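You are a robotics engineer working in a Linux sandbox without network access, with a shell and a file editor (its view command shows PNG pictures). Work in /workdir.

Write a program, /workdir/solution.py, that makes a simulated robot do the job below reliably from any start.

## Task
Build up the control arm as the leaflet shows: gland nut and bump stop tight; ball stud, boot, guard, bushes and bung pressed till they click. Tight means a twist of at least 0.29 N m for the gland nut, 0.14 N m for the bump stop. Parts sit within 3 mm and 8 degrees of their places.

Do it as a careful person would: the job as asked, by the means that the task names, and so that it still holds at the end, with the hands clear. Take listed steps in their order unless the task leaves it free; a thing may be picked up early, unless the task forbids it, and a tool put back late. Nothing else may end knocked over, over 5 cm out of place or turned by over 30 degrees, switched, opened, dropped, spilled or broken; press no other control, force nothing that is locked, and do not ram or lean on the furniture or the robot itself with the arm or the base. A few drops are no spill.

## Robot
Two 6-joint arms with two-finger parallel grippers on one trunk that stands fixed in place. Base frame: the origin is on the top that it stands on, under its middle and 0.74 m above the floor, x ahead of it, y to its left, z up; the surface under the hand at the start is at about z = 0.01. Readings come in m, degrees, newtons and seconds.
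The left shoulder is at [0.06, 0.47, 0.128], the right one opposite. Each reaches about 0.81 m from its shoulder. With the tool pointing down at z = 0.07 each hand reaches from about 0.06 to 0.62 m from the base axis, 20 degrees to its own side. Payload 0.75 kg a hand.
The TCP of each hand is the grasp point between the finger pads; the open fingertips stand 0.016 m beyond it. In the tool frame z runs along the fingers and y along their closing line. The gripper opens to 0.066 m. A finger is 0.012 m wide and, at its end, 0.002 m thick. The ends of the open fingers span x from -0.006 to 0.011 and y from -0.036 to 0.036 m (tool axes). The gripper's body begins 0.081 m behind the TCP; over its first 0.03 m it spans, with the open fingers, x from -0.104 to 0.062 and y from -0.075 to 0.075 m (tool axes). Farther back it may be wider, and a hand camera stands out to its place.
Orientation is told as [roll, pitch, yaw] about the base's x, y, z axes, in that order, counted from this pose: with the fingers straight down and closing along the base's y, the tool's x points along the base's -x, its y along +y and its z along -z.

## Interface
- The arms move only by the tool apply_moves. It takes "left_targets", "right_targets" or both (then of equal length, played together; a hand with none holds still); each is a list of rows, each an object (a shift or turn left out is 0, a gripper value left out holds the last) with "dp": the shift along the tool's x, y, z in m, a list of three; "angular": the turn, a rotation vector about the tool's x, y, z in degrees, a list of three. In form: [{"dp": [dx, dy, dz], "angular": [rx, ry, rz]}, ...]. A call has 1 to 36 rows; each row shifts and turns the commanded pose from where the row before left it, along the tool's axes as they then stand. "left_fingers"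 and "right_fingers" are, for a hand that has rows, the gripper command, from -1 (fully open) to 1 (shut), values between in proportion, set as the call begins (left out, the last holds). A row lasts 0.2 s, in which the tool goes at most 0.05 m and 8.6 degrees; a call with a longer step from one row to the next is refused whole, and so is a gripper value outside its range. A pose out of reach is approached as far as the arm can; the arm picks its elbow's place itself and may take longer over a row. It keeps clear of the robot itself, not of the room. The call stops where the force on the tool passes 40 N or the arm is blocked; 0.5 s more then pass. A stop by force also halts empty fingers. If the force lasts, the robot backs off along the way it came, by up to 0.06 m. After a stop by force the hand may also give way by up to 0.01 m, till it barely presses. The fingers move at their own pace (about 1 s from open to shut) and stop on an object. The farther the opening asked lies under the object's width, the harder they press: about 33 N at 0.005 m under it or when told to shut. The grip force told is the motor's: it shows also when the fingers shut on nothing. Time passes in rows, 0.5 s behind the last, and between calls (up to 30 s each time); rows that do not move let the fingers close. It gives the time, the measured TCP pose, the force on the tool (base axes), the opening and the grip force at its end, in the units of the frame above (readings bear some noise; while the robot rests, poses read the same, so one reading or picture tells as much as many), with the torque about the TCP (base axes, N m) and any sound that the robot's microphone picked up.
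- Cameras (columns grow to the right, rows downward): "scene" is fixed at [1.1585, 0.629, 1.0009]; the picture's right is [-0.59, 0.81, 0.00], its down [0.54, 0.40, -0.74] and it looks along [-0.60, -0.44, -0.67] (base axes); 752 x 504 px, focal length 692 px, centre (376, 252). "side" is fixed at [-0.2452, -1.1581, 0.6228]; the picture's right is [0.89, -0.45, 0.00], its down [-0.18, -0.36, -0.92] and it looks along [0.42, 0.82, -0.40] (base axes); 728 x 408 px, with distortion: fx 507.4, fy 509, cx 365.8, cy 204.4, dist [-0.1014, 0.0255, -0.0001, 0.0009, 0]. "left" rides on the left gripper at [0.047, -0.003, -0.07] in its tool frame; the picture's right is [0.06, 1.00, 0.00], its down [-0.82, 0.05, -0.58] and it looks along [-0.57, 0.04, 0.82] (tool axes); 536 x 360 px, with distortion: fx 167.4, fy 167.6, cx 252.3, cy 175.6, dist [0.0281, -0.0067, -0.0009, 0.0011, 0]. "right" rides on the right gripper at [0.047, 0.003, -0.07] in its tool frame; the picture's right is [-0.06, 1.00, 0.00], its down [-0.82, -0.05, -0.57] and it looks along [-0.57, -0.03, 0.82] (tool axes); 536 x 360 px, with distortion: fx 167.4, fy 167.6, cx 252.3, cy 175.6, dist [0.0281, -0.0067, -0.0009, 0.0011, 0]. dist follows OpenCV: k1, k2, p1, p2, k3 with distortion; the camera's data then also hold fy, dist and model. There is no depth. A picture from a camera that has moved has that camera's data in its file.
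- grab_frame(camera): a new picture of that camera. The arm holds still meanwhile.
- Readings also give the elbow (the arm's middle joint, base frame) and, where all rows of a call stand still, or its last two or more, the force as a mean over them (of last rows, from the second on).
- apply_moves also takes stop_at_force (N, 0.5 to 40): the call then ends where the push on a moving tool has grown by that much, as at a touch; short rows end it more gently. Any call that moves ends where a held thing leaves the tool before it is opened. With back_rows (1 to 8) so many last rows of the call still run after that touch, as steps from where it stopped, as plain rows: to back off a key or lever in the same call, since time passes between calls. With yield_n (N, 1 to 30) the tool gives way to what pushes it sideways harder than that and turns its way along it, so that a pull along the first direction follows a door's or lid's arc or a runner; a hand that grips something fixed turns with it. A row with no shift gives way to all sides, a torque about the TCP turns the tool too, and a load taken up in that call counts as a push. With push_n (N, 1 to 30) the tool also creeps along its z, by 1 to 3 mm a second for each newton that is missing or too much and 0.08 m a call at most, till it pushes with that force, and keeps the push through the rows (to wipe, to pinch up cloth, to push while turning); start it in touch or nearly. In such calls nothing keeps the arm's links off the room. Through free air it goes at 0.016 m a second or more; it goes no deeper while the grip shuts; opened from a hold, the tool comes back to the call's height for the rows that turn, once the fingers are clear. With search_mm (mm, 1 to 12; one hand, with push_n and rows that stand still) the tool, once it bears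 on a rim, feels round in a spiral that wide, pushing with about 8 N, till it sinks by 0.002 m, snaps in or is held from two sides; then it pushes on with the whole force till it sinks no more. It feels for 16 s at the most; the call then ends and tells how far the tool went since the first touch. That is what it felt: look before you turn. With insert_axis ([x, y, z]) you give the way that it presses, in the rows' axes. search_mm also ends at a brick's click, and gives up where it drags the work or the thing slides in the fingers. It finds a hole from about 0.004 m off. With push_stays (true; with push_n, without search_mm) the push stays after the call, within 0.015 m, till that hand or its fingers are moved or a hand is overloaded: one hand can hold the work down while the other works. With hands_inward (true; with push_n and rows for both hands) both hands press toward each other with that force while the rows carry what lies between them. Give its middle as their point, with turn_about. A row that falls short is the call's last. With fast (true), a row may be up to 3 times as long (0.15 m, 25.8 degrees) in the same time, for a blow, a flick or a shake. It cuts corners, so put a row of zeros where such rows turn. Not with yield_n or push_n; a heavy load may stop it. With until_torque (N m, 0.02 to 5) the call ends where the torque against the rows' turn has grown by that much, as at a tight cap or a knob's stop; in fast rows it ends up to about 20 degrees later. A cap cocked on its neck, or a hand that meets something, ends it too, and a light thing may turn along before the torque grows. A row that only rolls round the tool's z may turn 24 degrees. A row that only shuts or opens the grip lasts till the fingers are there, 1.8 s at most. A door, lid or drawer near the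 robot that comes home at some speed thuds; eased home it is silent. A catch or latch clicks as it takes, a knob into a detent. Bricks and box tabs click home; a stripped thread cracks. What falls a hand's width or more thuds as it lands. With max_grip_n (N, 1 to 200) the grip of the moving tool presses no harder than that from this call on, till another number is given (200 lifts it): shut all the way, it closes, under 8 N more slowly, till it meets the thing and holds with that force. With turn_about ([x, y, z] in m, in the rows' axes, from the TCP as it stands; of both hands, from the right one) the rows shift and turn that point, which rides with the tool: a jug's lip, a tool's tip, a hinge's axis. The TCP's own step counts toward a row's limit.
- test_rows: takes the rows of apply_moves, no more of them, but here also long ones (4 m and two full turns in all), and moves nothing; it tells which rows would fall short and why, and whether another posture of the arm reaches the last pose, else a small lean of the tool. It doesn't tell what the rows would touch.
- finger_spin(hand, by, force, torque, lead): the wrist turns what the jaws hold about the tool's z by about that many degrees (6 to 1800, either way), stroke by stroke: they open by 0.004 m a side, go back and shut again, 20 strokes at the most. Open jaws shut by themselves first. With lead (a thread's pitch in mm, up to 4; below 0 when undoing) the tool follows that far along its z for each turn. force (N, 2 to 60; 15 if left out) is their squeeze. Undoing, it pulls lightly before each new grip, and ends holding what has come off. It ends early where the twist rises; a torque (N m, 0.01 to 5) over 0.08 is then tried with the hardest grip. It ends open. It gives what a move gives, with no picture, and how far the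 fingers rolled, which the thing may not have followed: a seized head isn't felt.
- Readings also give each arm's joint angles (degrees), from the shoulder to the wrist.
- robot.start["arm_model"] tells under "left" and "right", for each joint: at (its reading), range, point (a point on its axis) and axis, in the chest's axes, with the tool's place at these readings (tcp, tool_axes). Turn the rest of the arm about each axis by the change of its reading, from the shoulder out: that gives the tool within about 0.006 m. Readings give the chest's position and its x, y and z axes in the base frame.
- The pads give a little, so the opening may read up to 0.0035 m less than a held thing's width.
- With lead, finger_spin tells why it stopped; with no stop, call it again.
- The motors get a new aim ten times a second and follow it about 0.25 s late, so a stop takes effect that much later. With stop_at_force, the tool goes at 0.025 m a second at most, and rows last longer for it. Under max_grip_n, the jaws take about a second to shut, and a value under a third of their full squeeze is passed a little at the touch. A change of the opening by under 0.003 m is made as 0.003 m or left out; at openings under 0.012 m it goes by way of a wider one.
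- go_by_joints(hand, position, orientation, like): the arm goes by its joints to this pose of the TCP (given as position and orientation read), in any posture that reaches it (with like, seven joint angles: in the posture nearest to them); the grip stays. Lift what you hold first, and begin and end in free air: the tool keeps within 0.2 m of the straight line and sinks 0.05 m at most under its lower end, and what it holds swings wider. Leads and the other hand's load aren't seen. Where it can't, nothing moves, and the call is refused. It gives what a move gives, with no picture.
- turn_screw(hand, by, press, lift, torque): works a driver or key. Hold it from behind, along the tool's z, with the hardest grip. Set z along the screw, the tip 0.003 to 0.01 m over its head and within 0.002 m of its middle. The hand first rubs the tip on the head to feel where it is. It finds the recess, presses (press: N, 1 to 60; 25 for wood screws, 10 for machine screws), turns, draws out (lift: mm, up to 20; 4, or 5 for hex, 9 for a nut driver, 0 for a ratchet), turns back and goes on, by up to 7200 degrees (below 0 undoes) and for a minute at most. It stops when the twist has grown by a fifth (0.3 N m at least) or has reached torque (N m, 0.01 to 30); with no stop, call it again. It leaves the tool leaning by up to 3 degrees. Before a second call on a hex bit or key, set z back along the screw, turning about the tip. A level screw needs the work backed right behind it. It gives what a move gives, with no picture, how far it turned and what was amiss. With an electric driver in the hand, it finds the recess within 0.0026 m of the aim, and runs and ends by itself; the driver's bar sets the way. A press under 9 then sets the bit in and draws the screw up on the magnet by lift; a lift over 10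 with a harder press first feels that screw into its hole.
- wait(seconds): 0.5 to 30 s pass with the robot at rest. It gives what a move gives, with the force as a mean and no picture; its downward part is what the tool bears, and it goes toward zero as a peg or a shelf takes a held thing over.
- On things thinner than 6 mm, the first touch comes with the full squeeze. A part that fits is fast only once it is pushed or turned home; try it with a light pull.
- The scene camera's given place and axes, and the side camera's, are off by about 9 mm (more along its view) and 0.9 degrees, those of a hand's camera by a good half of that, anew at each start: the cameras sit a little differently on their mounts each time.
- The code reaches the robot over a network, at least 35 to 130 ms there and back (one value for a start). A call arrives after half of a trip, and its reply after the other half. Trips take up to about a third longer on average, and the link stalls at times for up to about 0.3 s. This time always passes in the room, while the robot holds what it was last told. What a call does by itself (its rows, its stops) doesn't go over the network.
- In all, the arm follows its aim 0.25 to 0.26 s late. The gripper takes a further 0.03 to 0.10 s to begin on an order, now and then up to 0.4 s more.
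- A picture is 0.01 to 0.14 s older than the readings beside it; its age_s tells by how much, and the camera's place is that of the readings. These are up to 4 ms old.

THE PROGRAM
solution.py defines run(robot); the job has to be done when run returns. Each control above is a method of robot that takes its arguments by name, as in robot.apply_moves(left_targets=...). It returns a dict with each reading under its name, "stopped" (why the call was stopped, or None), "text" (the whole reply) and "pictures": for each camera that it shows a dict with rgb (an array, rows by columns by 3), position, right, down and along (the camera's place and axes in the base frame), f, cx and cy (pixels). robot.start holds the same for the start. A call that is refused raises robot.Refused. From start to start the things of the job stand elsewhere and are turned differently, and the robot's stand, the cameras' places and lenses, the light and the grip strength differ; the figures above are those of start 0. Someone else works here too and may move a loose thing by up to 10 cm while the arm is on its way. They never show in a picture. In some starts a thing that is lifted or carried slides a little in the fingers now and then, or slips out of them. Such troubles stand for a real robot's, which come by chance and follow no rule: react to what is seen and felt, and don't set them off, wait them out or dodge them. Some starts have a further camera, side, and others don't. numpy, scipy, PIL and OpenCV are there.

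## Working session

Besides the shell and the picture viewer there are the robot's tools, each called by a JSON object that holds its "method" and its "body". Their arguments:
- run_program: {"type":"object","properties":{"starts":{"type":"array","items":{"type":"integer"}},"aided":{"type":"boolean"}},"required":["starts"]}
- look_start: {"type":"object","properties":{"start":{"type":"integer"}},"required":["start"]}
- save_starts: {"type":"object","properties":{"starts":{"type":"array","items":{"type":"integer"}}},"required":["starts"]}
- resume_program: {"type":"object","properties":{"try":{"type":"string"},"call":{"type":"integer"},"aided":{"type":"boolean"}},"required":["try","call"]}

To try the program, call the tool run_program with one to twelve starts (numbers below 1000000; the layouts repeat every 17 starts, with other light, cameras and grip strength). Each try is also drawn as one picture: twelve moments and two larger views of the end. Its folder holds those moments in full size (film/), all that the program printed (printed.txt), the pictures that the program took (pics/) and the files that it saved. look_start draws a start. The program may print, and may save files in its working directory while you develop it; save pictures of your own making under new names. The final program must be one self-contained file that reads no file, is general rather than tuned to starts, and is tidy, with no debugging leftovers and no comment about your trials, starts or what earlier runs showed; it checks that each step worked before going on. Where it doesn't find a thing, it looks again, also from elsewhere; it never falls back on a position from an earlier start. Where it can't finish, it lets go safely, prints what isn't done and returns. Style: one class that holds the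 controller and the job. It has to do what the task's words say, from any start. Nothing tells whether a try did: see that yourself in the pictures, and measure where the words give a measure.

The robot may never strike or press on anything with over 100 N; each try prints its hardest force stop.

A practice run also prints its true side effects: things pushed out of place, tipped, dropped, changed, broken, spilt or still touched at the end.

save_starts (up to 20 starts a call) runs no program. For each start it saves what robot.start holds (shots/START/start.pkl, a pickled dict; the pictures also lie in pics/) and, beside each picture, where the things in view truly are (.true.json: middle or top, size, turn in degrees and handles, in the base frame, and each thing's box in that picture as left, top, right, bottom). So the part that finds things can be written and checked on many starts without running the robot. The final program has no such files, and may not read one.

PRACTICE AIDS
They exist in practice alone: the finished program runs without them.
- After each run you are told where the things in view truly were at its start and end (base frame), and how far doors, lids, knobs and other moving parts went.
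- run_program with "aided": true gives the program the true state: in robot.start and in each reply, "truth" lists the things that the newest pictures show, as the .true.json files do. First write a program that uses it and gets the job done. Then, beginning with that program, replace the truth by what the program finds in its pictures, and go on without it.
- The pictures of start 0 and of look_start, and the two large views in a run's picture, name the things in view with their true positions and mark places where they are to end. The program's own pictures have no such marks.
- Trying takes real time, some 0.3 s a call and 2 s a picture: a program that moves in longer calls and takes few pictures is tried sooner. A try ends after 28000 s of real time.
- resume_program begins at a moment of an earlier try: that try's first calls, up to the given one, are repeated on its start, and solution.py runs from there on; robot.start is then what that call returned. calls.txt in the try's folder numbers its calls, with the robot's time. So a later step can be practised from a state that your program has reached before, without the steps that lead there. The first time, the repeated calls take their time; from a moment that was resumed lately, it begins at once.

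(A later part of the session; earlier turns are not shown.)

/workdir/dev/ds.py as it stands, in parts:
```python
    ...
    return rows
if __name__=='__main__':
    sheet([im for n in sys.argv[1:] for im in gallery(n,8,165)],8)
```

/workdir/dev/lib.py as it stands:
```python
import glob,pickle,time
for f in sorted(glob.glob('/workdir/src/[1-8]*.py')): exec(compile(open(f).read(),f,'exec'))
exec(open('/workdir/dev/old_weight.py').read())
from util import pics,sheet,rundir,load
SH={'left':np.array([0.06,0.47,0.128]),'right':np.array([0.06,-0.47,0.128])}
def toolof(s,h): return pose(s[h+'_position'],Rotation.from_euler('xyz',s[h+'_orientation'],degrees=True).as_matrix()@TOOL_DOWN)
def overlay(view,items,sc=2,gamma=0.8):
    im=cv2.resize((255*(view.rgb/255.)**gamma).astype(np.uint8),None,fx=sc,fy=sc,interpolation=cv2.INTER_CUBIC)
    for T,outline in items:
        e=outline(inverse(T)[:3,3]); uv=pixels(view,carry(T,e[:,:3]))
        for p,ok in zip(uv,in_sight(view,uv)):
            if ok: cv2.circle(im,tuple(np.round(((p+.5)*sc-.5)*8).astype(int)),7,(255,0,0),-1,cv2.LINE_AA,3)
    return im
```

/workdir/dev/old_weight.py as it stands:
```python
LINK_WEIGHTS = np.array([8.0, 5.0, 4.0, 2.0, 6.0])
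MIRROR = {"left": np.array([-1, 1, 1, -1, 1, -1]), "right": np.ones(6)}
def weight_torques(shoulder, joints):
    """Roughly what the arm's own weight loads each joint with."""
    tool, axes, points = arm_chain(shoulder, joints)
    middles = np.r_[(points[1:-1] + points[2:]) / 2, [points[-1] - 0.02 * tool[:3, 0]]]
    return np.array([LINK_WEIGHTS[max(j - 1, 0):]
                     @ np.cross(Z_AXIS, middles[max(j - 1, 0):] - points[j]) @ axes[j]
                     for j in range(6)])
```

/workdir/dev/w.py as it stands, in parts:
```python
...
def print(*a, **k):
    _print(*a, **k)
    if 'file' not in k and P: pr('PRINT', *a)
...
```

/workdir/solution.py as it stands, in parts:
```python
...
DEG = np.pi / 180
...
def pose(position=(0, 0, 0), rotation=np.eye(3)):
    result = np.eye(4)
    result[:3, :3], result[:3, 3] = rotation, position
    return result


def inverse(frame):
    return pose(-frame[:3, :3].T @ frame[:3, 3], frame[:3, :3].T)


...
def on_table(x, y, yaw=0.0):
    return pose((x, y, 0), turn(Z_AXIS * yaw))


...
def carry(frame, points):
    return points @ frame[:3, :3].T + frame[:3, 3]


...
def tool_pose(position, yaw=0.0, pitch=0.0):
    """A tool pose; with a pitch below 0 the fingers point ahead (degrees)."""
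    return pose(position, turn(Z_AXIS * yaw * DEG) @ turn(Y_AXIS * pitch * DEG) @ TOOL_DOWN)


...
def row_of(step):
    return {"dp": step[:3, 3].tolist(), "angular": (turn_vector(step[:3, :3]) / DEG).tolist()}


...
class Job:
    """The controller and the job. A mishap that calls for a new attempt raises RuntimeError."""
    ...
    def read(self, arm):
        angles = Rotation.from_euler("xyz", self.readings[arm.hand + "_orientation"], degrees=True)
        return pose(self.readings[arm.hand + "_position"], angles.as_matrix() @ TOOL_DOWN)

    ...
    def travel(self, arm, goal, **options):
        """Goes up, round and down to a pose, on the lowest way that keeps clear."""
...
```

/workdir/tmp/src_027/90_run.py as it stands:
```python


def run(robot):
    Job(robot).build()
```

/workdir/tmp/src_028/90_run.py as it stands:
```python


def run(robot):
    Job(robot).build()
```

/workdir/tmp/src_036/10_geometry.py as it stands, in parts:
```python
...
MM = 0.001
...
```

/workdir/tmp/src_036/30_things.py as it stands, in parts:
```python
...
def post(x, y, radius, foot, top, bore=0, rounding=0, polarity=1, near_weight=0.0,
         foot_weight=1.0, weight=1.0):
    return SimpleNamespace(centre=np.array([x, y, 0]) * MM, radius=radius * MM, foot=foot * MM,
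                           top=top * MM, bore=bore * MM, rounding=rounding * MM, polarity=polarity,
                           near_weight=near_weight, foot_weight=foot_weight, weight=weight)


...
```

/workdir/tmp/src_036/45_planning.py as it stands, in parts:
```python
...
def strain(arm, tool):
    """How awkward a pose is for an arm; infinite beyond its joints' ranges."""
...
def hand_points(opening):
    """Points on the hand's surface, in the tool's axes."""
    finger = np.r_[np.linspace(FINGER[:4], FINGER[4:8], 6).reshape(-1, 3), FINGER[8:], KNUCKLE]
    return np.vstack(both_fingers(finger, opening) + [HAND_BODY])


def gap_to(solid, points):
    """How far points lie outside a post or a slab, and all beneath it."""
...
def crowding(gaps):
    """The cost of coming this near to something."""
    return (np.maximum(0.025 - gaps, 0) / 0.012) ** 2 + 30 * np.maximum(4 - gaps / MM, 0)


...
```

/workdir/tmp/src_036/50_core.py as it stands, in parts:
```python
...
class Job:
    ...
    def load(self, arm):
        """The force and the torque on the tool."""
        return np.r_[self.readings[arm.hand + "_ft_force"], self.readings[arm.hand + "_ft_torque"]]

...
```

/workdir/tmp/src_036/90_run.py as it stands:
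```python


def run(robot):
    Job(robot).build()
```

View /workdir/runs/036_start43/film.png

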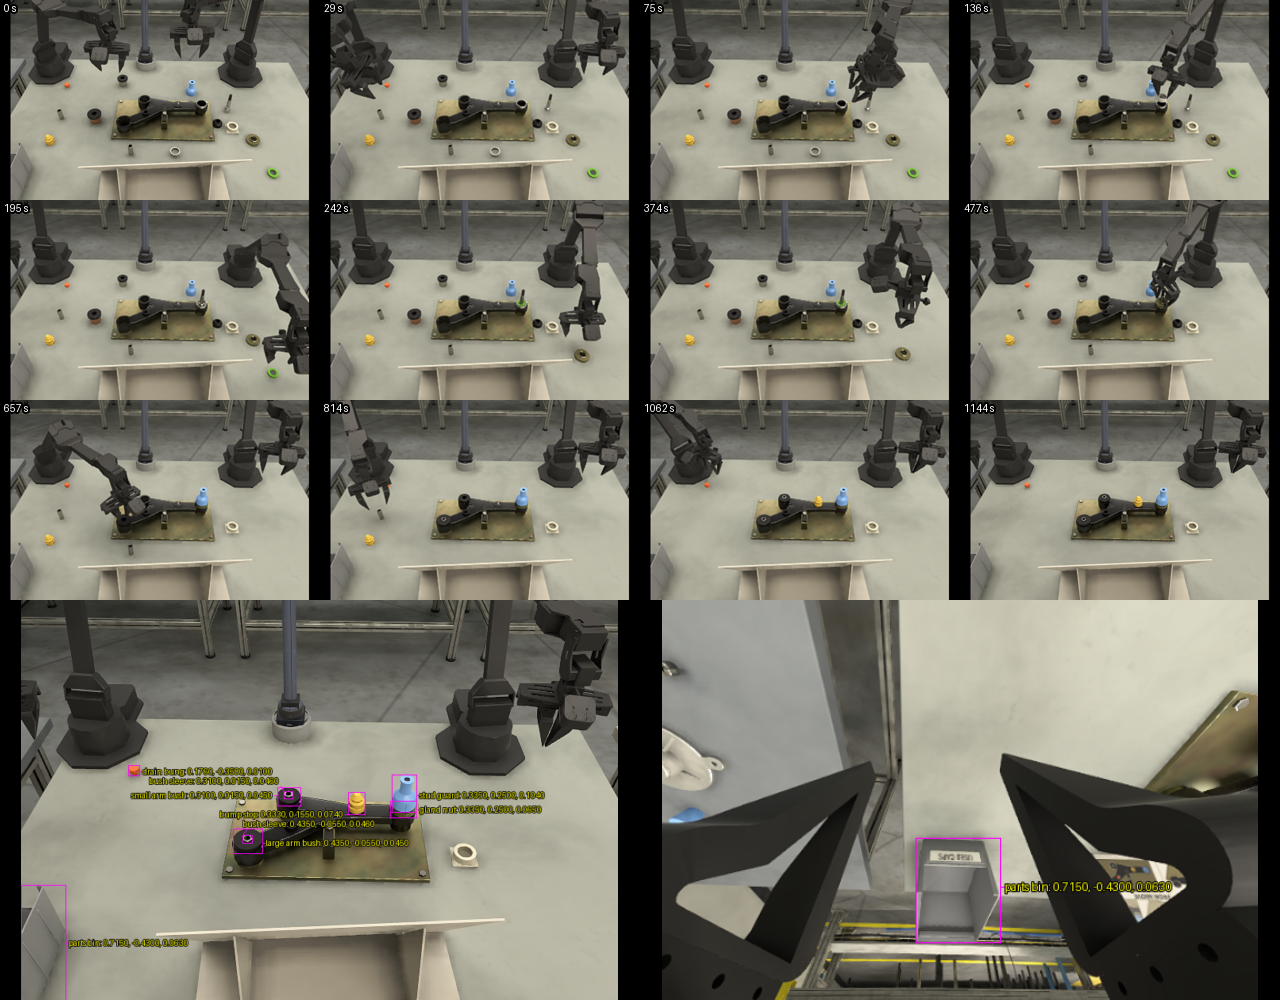

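```bash
cd /workdir; cat > dev/x13.py <<'EOF'
def run(robot):
    import time
    j = Job(robot); arm = j.arms[1]; print(arm.shoulder)
    j.travel(arm, tool_pose((0.24, -0.3, 0.15), 44))
    way = [j.read(arm)] + [tool_pose((0.176, -0.358, 0.03), 44 + y) for y in (0, 30, 60, 90, 120, 150, 90, 0, -30, -60, -90, -120, -150)]
    t = time.time(); r = robot.test_rows(right_targets=[row_of(inverse(a) @ b) for a, b in zip(way, way[1:])])
    print(time.time() - t, {k: v for k, v in r.items() if k != 'text'}, r['text'][:200])
    t = time.time(); r = robot.test_rows(right_targets=[row_of(pose((0, 0, 0.02)))])
    print(time.time() - t, r)
EOF
cat src/[1-8]*.py dev/x13.py > solution.py
```

```text
(no output)
```

{"method": "run_program", "body": {"starts": [43], "aided": true}}

```text
start 43: the program ran to its end; ended at 3 s after 3 calls; force stops 0; side effects: none; picture: runs/037_start43/film.png
truly, at the start (base frame, m): ball cup middle [0.539, 0.141, 0.009], turned 38.0 degrees; bearing ring middle [0.613, 0.476, 0.005], turned -13.0 degrees; bush sleeve middle [0.376, -0.325, 0.024], turned -156.0 degrees; bush sleeve middle [0.543, -0.02, 0.024], turned 80.0 degrees; ball stud middle [0.314, 0.367, 0.047], turned 6.0 degrees; gland nut middle [0.474, 0.44, 0.009], turned -72.0 degrees; joint boot middle [0.394, 0.315, 0.012], turned 151.0 degrees; stud guard middle [0.204, 0.22, 0.033], turned -120.0 degrees; small arm bush middle [0.154, -0.098, 0.022], turned 105.0 degrees; large arm bush middle [0.384, -0.183, 0.022], turned -63.0 degrees; bump stop middle [0.499, -0.334, 0.02], turned 99.0 degrees; drain bung middle [0.176, -0.358, 0.01], turned 175.0 degrees; leaflet middle [0.697, 0.101, 0.133], turned -86.0 degrees
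truly, at the end (base frame, m): ball cup middle [0.539, 0.141, 0.009], turned 38.0 degrees; bearing ring middle [0.613, 0.476, 0.005], turned -13.0 degrees; bush sleeve middle [0.376, -0.325, 0.024], turned -156.0 degrees; bush sleeve middle [0.543, -0.02, 0.024], turned 80.0 degrees; ball stud middle [0.314, 0.367, 0.047], turned 6.0 degrees; gland nut middle [0.474, 0.44, 0.009], turned -72.0 degrees; joint boot middle [0.394, 0.315, 0.012], turned 151.0 degrees; stud guard middle [0.204, 0.22, 0.033], turned -120.0 degrees; small arm bush middle [0.154, -0.098, 0.022], turned 105.0 degrees; large arm bush middle [0.384, -0.183, 0.022], turned -63.0 degrees; bump stop middle [0.499, -0.334, 0.02], turned 99.0 degrees; drain bung middle [0.176, -0.358, 0.01], turned 175.0 degrees; leaflet middle [0.697, 0.101, 0.133], turned -86.0 degrees
4], 'yaw': 99.0, 'tilt': 0, 'foot_top_z': [0.0, 0.04]}, {'name': 'drain bung', 'centre': [0.176, -0.358, 0.01], 'size': [0.023, 0.023, 0.02], 'yaw': 175.0, 'tilt': 0, 'foot_top_z': [0.0, 0.02]}, {'name': 'leaflet', 'centre': [0.697, 0.101, 0.133], 'size': [0.42, 0.193, 0.265], 'yaw': -86.0, 'tilt': 0, 'foot_top_z': [0.0, 0.265]}], 'pictures': {}} right hand would fall short: row 3, 4, 5, 6, 7, 8, 10, 11, 12, 13 (row 3: the arm would meet the robot's body; short by 0.0 m and 25.0 degrees; another posture of the arm reaches the last pose)
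0.14091181755065918 {'stopped': None, 'text': 'every row is in reach', 'every row is in reach': '', 'truth': [{'name': 'ball cup', 'centre': [0.539, 0.141, 0.009], 'size': [0.036, 0.036, 0.017], 'yaw': 38.0, 'tilt': 0, 'foot_top_z': [0.0, 0.017]}, {'name': 'bearing ring', 'centre': [0.613, 0.476, 0.005], 'size': [0.036, 0.036, 0.009], 'yaw': -13.0, 'tilt': 0, 'foot_top_z': [0.0, 0.009]}, {'name': 'bush sleeve', 'centre': [0.376, -0.325, 0.024], 'size': [0.018, 0.018, 0.048], 'yaw': -156.0, 'tilt': 0, 'foot_top_z': [0.0, 0.048]}, {'name': 'bush sleeve', 'centre': [0.543, -0.02, 0.024], 'size': [0.018, 0.018, 0.048], 'yaw': 80.0, 'tilt': 0, 'foot_top_z': [0.0, 0.048]}, {'name': 'ball stud', 'centre': [0.314, 0.367, 0.047], 'size': [0.028, 0.028, 0.093], 'yaw': 6.0, 'tilt': 0, 'foot_top_z': [0.0, 0.093]}, {'name': 'gland nut', 'centre': [0.474, 0.44, 0.009], 'size': [0.052, 0.052, 0.017], 'yaw': -72.0, 'tilt': 0, 'foot_top_z': [0.0, 0.017]}, {'name': 'joint boot', 'centre': [0.394, 0.315, 0.012], 'size': [0.039, 0.039, 0.023], 'yaw': 151.0, 'tilt': 0, 'foot_top_z': [0.0, 0.023]}, {'name': 'stud guard', 'centre': [0.204, 0.22, 0.033], 'size': [0.046, 0.046, 0.066], 'yaw': -120.0, 'tilt': 0, 'foot_top_z': [0.0, 0.066]}, {'name': 'small arm bush', 'centre': [0.154, -0.098, 0.022], 'size': [0.048, 0.048, 0.044], 'yaw': 105.0, 'tilt': 0, 'foot_top_z': [0.0, 0.045]}, {'name': 'large arm bush', 'centre': [0.384, -0.183, 0.022], 'size': [0.056, 0.056, 0.044], 'yaw': -63.0, 'tilt': 0, 'foot_top_z': [0.0, 0.045]}, {'name': 'bump stop', 'centre': [0.499, -0.334, 0.02], 'size': [0.034, 0.034, 0.04], 'yaw': 99.0, 'tilt': 0, 'foot_top_z': [0.0, 0.04]}, {'name': 'drain bung', 'centre': [0.176, -0.358, 0.01], 'size': [0.023, 0.023, 0.02], 'yaw': 175.0, 'tilt': 0, 'foot_top_z': [0.0, 0.02]},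 {'name': 'leaflet', 'centre': [0.697, 0.101, 0.133], 'size': [0.42, 0.193, 0.265], 'yaw': -86.0, 'tilt': 0, 'foot_top_z': [0.0, 0.265]}], 'pictures': {}}
```

```bash
cd /workdir; cat > dev/x13.py <<'EOF'
def run(robot):
    import pickle
    j = Job(robot); arm = j.arms[1]; out = []
    j.travel(arm, tool_pose(arm.shoulder * [1, 1, 0] + carry(on_table(0, 0, 44 * DEG), np.array([0.34, 0, 0.2])), 44))
    for z, lean, yaw in product((0.02, 0.06, 0.12), (0, -20, 20, -40), range(-150, 151, 30)):
        tools = [tool_pose(arm.shoulder * [1, 1, 0] + carry(on_table(0, 0, 44 * DEG), np.array([r, 0, z])), 44 + yaw, lean) for r in np.arange(0.34, 0.09, -0.007)]
        way = [j.read(arm)] + tools
        r = robot.test_rows(right_targets=[row_of(inverse(a) @ b) for a, b in zip(way, way[1:])])
        out.append((z, lean, yaw, tools, r['text']))
    pickle.dump((arm.shoulder, out), open('sweep.pkl', 'wb'))
EOF
cat src/[1-8]*.py dev/x13.py > solution.py
```

```text
(no output)
```

{"method": "run_program", "body": {"starts": [43], "aided": true}}

```text
start 43: the program ran to its end; ended at 12 s after 133 calls; force stops 0; side effects: none; picture: runs/038_start43/film.png
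truly, at the start (base frame, m): ball cup middle [0.539, 0.141, 0.009], turned 38.0 degrees; bearing ring middle [0.613, 0.476, 0.005], turned -13.0 degrees; bush sleeve middle [0.376, -0.325, 0.024], turned -156.0 degrees; bush sleeve middle [0.543, -0.02, 0.024], turned 80.0 degrees; ball stud middle [0.314, 0.367, 0.047], turned 6.0 degrees; gland nut middle [0.474, 0.44, 0.009], turned -72.0 degrees; joint boot middle [0.394, 0.315, 0.012], turned 151.0 degrees; stud guard middle [0.204, 0.22, 0.033], turned -120.0 degrees; small arm bush middle [0.154, -0.098, 0.022], turned 105.0 degrees; large arm bush middle [0.384, -0.183, 0.022], turned -63.0 degrees; bump stop middle [0.499, -0.334, 0.02], turned 99.0 degrees; drain bung middle [0.176, -0.358, 0.01], turned 175.0 degrees; leaflet middle [0.697, 0.101, 0.133], turned -86.0 degrees
truly, at the end (base frame, m): ball cup middle [0.539, 0.141, 0.009], turned 38.0 degrees; bearing ring middle [0.613, 0.476, 0.005], turned -13.0 degrees; bush sleeve middle [0.376, -0.325, 0.024], turned -156.0 degrees; bush sleeve middle [0.543, -0.02, 0.024], turned 80.0 degrees; ball stud middle [0.314, 0.367, 0.047], turned 6.0 degrees; gland nut middle [0.474, 0.44, 0.009], turned -72.0 degrees; joint boot middle [0.394, 0.315, 0.012], turned 151.0 degrees; stud guard middle [0.204, 0.22, 0.033], turned -120.0 degrees; small arm bush middle [0.154, -0.098, 0.022], turned 105.0 degrees; large arm bush middle [0.384, -0.183, 0.022], turned -63.0 degrees; bump stop middle [0.499, -0.334, 0.02], turned 99.0 degrees; drain bung middle [0.176, -0.358, 0.01], turned 175.0 degrees; leaflet middle [0.697, 0.101, 0.133], turned -86.0 degrees
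```

```bash
cd /workdir/dev; cat > t_sweep.py <<'EOF'
from lib import *
import re,collections
sh,out=pickle.load(open('/workdir/runs/038_start43/sweep.pkl','rb')); print(sh)
arm=SimpleNamespace(shoulder=sh,errors=np.zeros(11))
fixed=[post(*sh[:2]/MM,r,0,t) for r,t in ((100,20),(70,200))]
print(collections.Counter(re.sub(r'[\d.]+','',(re.search(r'\(row \d+: ([^;]*)',o[4]) or [0,'ok'])[1]) for o in out))
R=np.arange(0.34,0.09,-0.007); T=collections.defaultdict(list); DATA=[]
for z,lean,yaw,tools,text in out:
    m=re.search(r'\(row (\d+): ([^;]*); short by ([\d.]+) m',text)
    k=int(m[1])-1 if m else len(R)-1; lim=R[k]+(float(m[3]) if m else 0)
    c=[strain(arm,t)+crowding(min(gap_to(s,carry(t,hand_points(.045))).min() for s in fixed)) for t in tools]
    mine=R[np.argmax(np.array(c)>20)]
    tool=pose(carry(on_table(0,0,44*DEG),np.array([lim-R[k],0,0])))@tools[k]
    T[z,lean].append(f"{lim*1e3:3.0f}{'b' if m and 'body' in m[2] else '-'}{mine*1e3:3.0f}"); DATA.append((tool,bool(m and 'body' in m[2] and k),z,lean,yaw))
if __name__=='__main__':
    for k,v in T.items(): print('%.2f %3d'%k,*v)
EOF
python3 t_sweep.py
```

```text
[ 0.06  -0.47   0.128]
Counter({"the arm would meet the robot's body": 113, 'ok': 19})
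0.02   0 153b172 177b158 175b144 180b158 162b151 133b144 154b151 179b158 175b144 179b158 161b172
0.02 -20 130b298 164b137 174b144 197b165 177b186 202b186 189b186 196b165 178b144 169b137 137b298
0.02  20 227b200 197b165 180b144 169b137 140b123 116b116 132b123 166b137 175b144 199b165 214b200
0.02 -40 122b340 149b165 171b144 208b165 212b340 215b340 209b340 213b165 181b144 154b165 129b340
0.06   0 141b172 165b158 165b144 167b158 148b151 123b144 142b151 165b158 165b144 168b158 148b172
0.06 -20 131b249 158b137 164b144 175b165 159b186 139b186 153b186 175b165 166b144 160b137 137b249
0.06  20 159b200 177b165 166b144 161b137 142b116 123b116 137b116 158b137 164b144 178b165 162b200
0.06 -40 134b340 150b123 163b144 189b165 187b214 214b340 190b214 193b165 166b144 154b123 138b340
0.12   0  95-172  95-158  95-144  95-158  95-144  95-137  95-144  99b158  95-144  95-158  95-172
0.12 -20  95-179  95-116 101b144 113b165 106b179  95-186 103b179 100b165 102b144 100b116  95-179
0.12  20 103b193 100b165 100b144 103b116  95-116  95-116  95-116  99b116 103b144 112b165 106b193
0.12 -40  95-305  99b102 111b137 135b165 147b214 128b242 145b214 126b165 100b137 100b102  95-305
```

```bash
cd /workdir; ls; ls src dev; wc -l src/*; cat dev/build.py
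```

```text
dev
pics
runs
shots
solution.py
src
start0
tmp
dev:
aims.py
ba1.py
ba2.py
base.py
build.py
clicks.py
data.py
dr.py
ds.py
e1.py
e2.py
e3.py
e4.py
ed.py
finger.py
fixfit.py
geo.py
harness.py
kf1.py
kf2.py
kin.py
layouts.py
lg
lib.py
old_weight.py
peek.py
rv.py
show.py
st
sub.py
t_bin.py
t_cal.py
t_col.py
t_cov.py
t_dbg.py
t_find.py
t_fric.py
t_grip.py
t_held.py
t_inhand.py
t_kin.py
t_kin2.py
t_kin3.py
t_model.py
t_mount.py
t_nest.py
t_obs.py
t_parts.py
t_plan.py
t_prof.py
t_ref.py
t_rob.py
t_stiff.py
t_stud.py
t_surv.py
t_sweep.py
t_z.py
util.py
vw.py
w.py
x0.py
x1.py
x10.py
x11.py
x12.py
x13.py
x2.py
x3.py
x4.py
x5.py
x6.py
x7.py
x8.py
x9.py

src:
10_geometry.py
20_vision.py
30_things.py
35_parts.py
40_finding.py
45_planning.py
50_core.py
90_run.py
  169 src/10_geometry.py
  313 src/20_vision.py
   91 src/30_things.py
   73 src/35_parts.py
  170 src/40_finding.py
  105 src/45_planning.py
  793 src/50_core.py
    4 src/90_run.py
 1718 total
import sys,glob,base64
src=''.join(open(f).read() for f in sorted(glob.glob('/workdir/src/[1-8]*.py')))
if len(sys.argv)==1: src+=open('/workdir/src/90_run.py').read()
else:
    src+=open('/workdir/dev/harness.py').read()+''.join(open('/workdir/dev/'+f).read() for f in sys.argv[1].split('+'))
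    if len(sys.argv)>2: src+='\nBASE = '+sys.argv[-1]+'\nSTATE = %r\n'%base64.b64encode(open(glob.glob(f'/workdir/runs/{sys.argv[2]}*/state_{sys.argv[3]}.pkl')[0],'rb').read())
compile(src,'solution.py','exec'); open('/workdir/solution.py','w').write(src)
```

```bash
cd /workdir; cat src/45_planning.py; cat dev/t_sweep.py; cat dev/t_plan.py
```

```text
# ---------------------------------------------------------------- planning

WIDEST = 0.066
REACH = 0.585
JOINT_RANGES = (150, 67, 170, 80, 121, 160)
FINGERTIP = np.array([2, 0, 16]) * MM
LEANS = (0, -10, 10, -20, 20, -30, 30, -40)
YAWS = level_poses(grid([0], [0], np.arange(0, 360, 15) * DEG))
HAND_BODY = np.r_[grid(np.linspace(-104, 62, 10), np.linspace(-35, 35, 5), [-81]),
                  grid(np.linspace(-40, 40, 5), (-75, -55, 55, 75), [-81]),
                  grid((35, 52, 70), (-22, 0, 22), [-62]),
                  grid((-104, 75), (-35, 0, 35), (-110, -140)),
                  grid((-40, 0, 40), (-75, 75), (-110, -140)),
                  grid((-42, 0, 42), (-42, 0, 42), (-170, -200, -235))] * MM


def tool_pose(position, yaw=0.0, pitch=0.0):
    """A tool pose; with a pitch below 0 the fingers point ahead (degrees)."""
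    return pose(position, turn(Z_AXIS * yaw * DEG) @ turn(Y_AXIS * pitch * DEG) @ TOOL_DOWN)


def grasp_of(height, lean):
    """The tool's pose in a part's axes, with the fingertips' leading corner at a height."""
    sine, cosine = np.abs([np.sin(lean * DEG), np.cos(lean * DEG)])
    behind = sine * (5 + 4 * cosine) * MM * (1 if abs(lean) < 115 else -1)
    return tool_pose(Z_AXIS * (height + behind), 0, lean) @ pose(4 * MM * sine * Z_AXIS - FINGERTIP)


def between(start, end, count):
    """The poses at even steps along a straight line, without its start."""
    swing = turn_vector(start[:3, :3].T @ end[:3, :3])
    return [pose(start[:3, 3] + share * (end - start)[:3, 3], start[:3, :3] @ turn(share * swing))
            for share in np.arange(1, count + 1) / count]


def swing_between(arm, start, end):
    """The poses on the way that turns each joint evenly."""
    joints = np.array([arm_joints(arm.shoulder, tool) for tool in (start, end)])
    count = 2 + int(max(np.linalg.norm((end - start)[:3, 3]) / 0.033, np.ptp(joints, axis=0).max() / (7 * DEG)))
    return [arm_chain(arm.shoulder, angles)[0] for angles in np.linspace(*joints, count)[1:]]


def within(arm, tool, reach=REACH):
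    """A tool pose, leaned and drawn towards the shoulder as far as the arm's joints ask."""
    shoulder = arm.shoulder + arm.errors[6:9]
    for _ in range(3):
        wrist = wrist_offset(shoulder, tool)
        share = np.sqrt(max(reach ** 2 - wrist[2] ** 2, 0.04)) / np.hypot(*wrist[:2])
        tool = pose(wrist * [1, 1, 0] * min(share - 1, 0)) @ tool
        joints = arm_joints(shoulder, tool)
        excess = joints[4] - arm.errors[4] - (JOINT_RANGES[4] + 2) * DEG
        if excess < 0:
            break
        tool = pose(tool[:3, 3], arm_chain(shoulder, joints - excess * np.eye(6)[4])[0][:3, :3])
    return tool


def strain(arm, tool):
    """How awkward a pose is for an arm; infinite beyond its joints' ranges."""
    shoulder = arm.shoulder + arm.errors[6:9]
    wrist, joints = wrist_offset(shoulder, tool), np.abs(arm_joints(shoulder, tool) - arm.errors[:6]) / DEG
    reach = np.linalg.norm(wrist)
    if reach > REACH or np.hypot(*wrist[:2]) < 0.12 or joints[4] < 18 or (joints > JOINT_RANGES).any():
        return np.inf
    return (max(reach - 0.53, 0) / 0.035) ** 2 + (joints[3] / 25) ** 2 + (joints[5] / 90) ** 2


def hand_points(opening):
    """Points on the hand's surface, in the tool's axes."""
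    finger = np.r_[np.linspace(FINGER[:4], FINGER[4:8], 6).reshape(-1, 3), FINGER[8:], KNUCKLE]
    return np.vstack(both_fingers(finger, opening) + [HAND_BODY])


def gap_to(solid, points):
    """How far points lie outside a post or a slab, and all beneath it."""
    if hasattr(solid, "radius"):
        aside = apart(points, solid.centre) - solid.radius
    else:
        aside = (points @ solid.outward.T - (solid.corners * solid.outward).sum(1)).max(-1)
    return np.maximum(aside, points[..., 2] - solid.top)


def gap_to_leaflet(points):
    front = unit(np.cross(LEAFLET[1] - LEAFLET[0], LEAFLET[2] - LEAFLET[1]))
    return np.maximum((points - LEAFLET[0]) @ front, (np.abs(points) - LEAFLET.max(0)).max(-1))


def crowding(gaps):
    """The cost of coming this near to something."""
    return (np.maximum(0.025 - gaps, 0) / 0.012) ** 2 + 30 * np.maximum(4 - gaps / MM, 0)


def grazing(tools, opening):
    """The cost of having the hand so near the table, and its fingers so uneven."""
    body, tips = ((tools[:, 2, :3] @ points.T).min(1) + tools[:, 2, 3]
                  for points in (HAND_BODY, np.vstack(both_fingers(FINGER[:4], opening))))
    return crowding(body - 2 * MM) + 50 * np.maximum(-tips / MM, 0) + (tools[:, 2, 1] / 0.08) ** 2


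def landing(step, grasp):
    """The cost of the most upright tilt at which a part can be put down in a grasp, and that tilt."""
    return min((20 + tilt / 3 + grazing(attitudes(step.kind, tilt, 360)[0] @ YAWS @ grasp, step.span).min(), tilt)
               for tilt in (0, *step.kind.tilts))


from lib import *
import re,collections
sh,out=pickle.load(open('/workdir/runs/038_start43/sweep.pkl','rb')); print(sh)
arm=SimpleNamespace(shoulder=sh,errors=np.zeros(11))
fixed=[post(*sh[:2]/MM,r,0,t) for r,t in ((100,20),(70,200))]
print(collections.Counter(re.sub(r'[\d.]+','',(re.search(r'\(row \d+: ([^;]*)',o[4]) or [0,'ok'])[1]) for o in out))
R=np.arange(0.34,0.09,-0.007); T=collections.defaultdict(list); DATA=[]
for z,lean,yaw,tools,text in out:
    m=re.search(r'\(row (\d+): ([^;]*); short by ([\d.]+) m',text)
    k=int(m[1])-1 if m else len(R)-1; lim=R[k]+(float(m[3]) if m else 0)
    c=[strain(arm,t)+crowding(min(gap_to(s,carry(t,hand_points(.045))).min() for s in fixed)) for t in tools]
    mine=R[np.argmax(np.array(c)>20)]
    tool=pose(carry(on_table(0,0,44*DEG),np.array([lim-R[k],0,0])))@tools[k]
    T[z,lean].append(f"{lim*1e3:3.0f}{'b' if m and 'body' in m[2] else '-'}{mine*1e3:3.0f}"); DATA.append((tool,bool(m and 'body' in m[2] and k),z,lean,yaw))
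if __name__=='__main__':
    for k,v in T.items(): print('%.2f %3d'%k,*v)
from lib import *
from util import start
from layouts import things
import data
FX={r[1]%17:data.CAMS[r,'left'][1] for r in data.RUNS}
for s in sorted(FX):
    j=Job(SimpleNamespace(start=start(s))); j.fixture=FX[s]; T=things(s)
    for t in T:
        if t['name']=='leaflet': j.leaflet=on_table(*t['centre'][:2],(t['yaw']+90)*DEG)
        elif t['name'] in KINDS: j.things.append(thing_at(t['name'],on_table(*t['centre'][:2]),1))
    j.things.append(thing_at('nest',j.fixture@pose((.0425,.2755,0)),1)); o=''; t0=time.time()
    while j.todo:
        c=[t for t in j.things if t.name==j.step.name]
        if c:
            t=c[0]
            for k in range(3):
                p=j.plan(t); o+=f" {t.name.split()[-1][:4]}:{p.arm.hand[0]}{np.arccos(-p.grasp[2,2])/DEG:.0f}/{p.cost:.0f}"; j.things=[x for x in j.things if x is not t]
                if p.fitting: break
                p.arm.held=inverse(p.grasp); t,g=j.free_place(p.arm); p.arm.held=None; pl=t.pose; j.things.append(t); o+=f'>({pl[0,3]:.2f},{pl[1,3]:.2f})'
        st=j.todo.pop(0); j.fitted.append(thing_at(st.name,raised(j.fixture@pose(st.seat),st.home),1))
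    print(s,j.fixture[:2,3].round(2),o,round(time.time()-t0))
```

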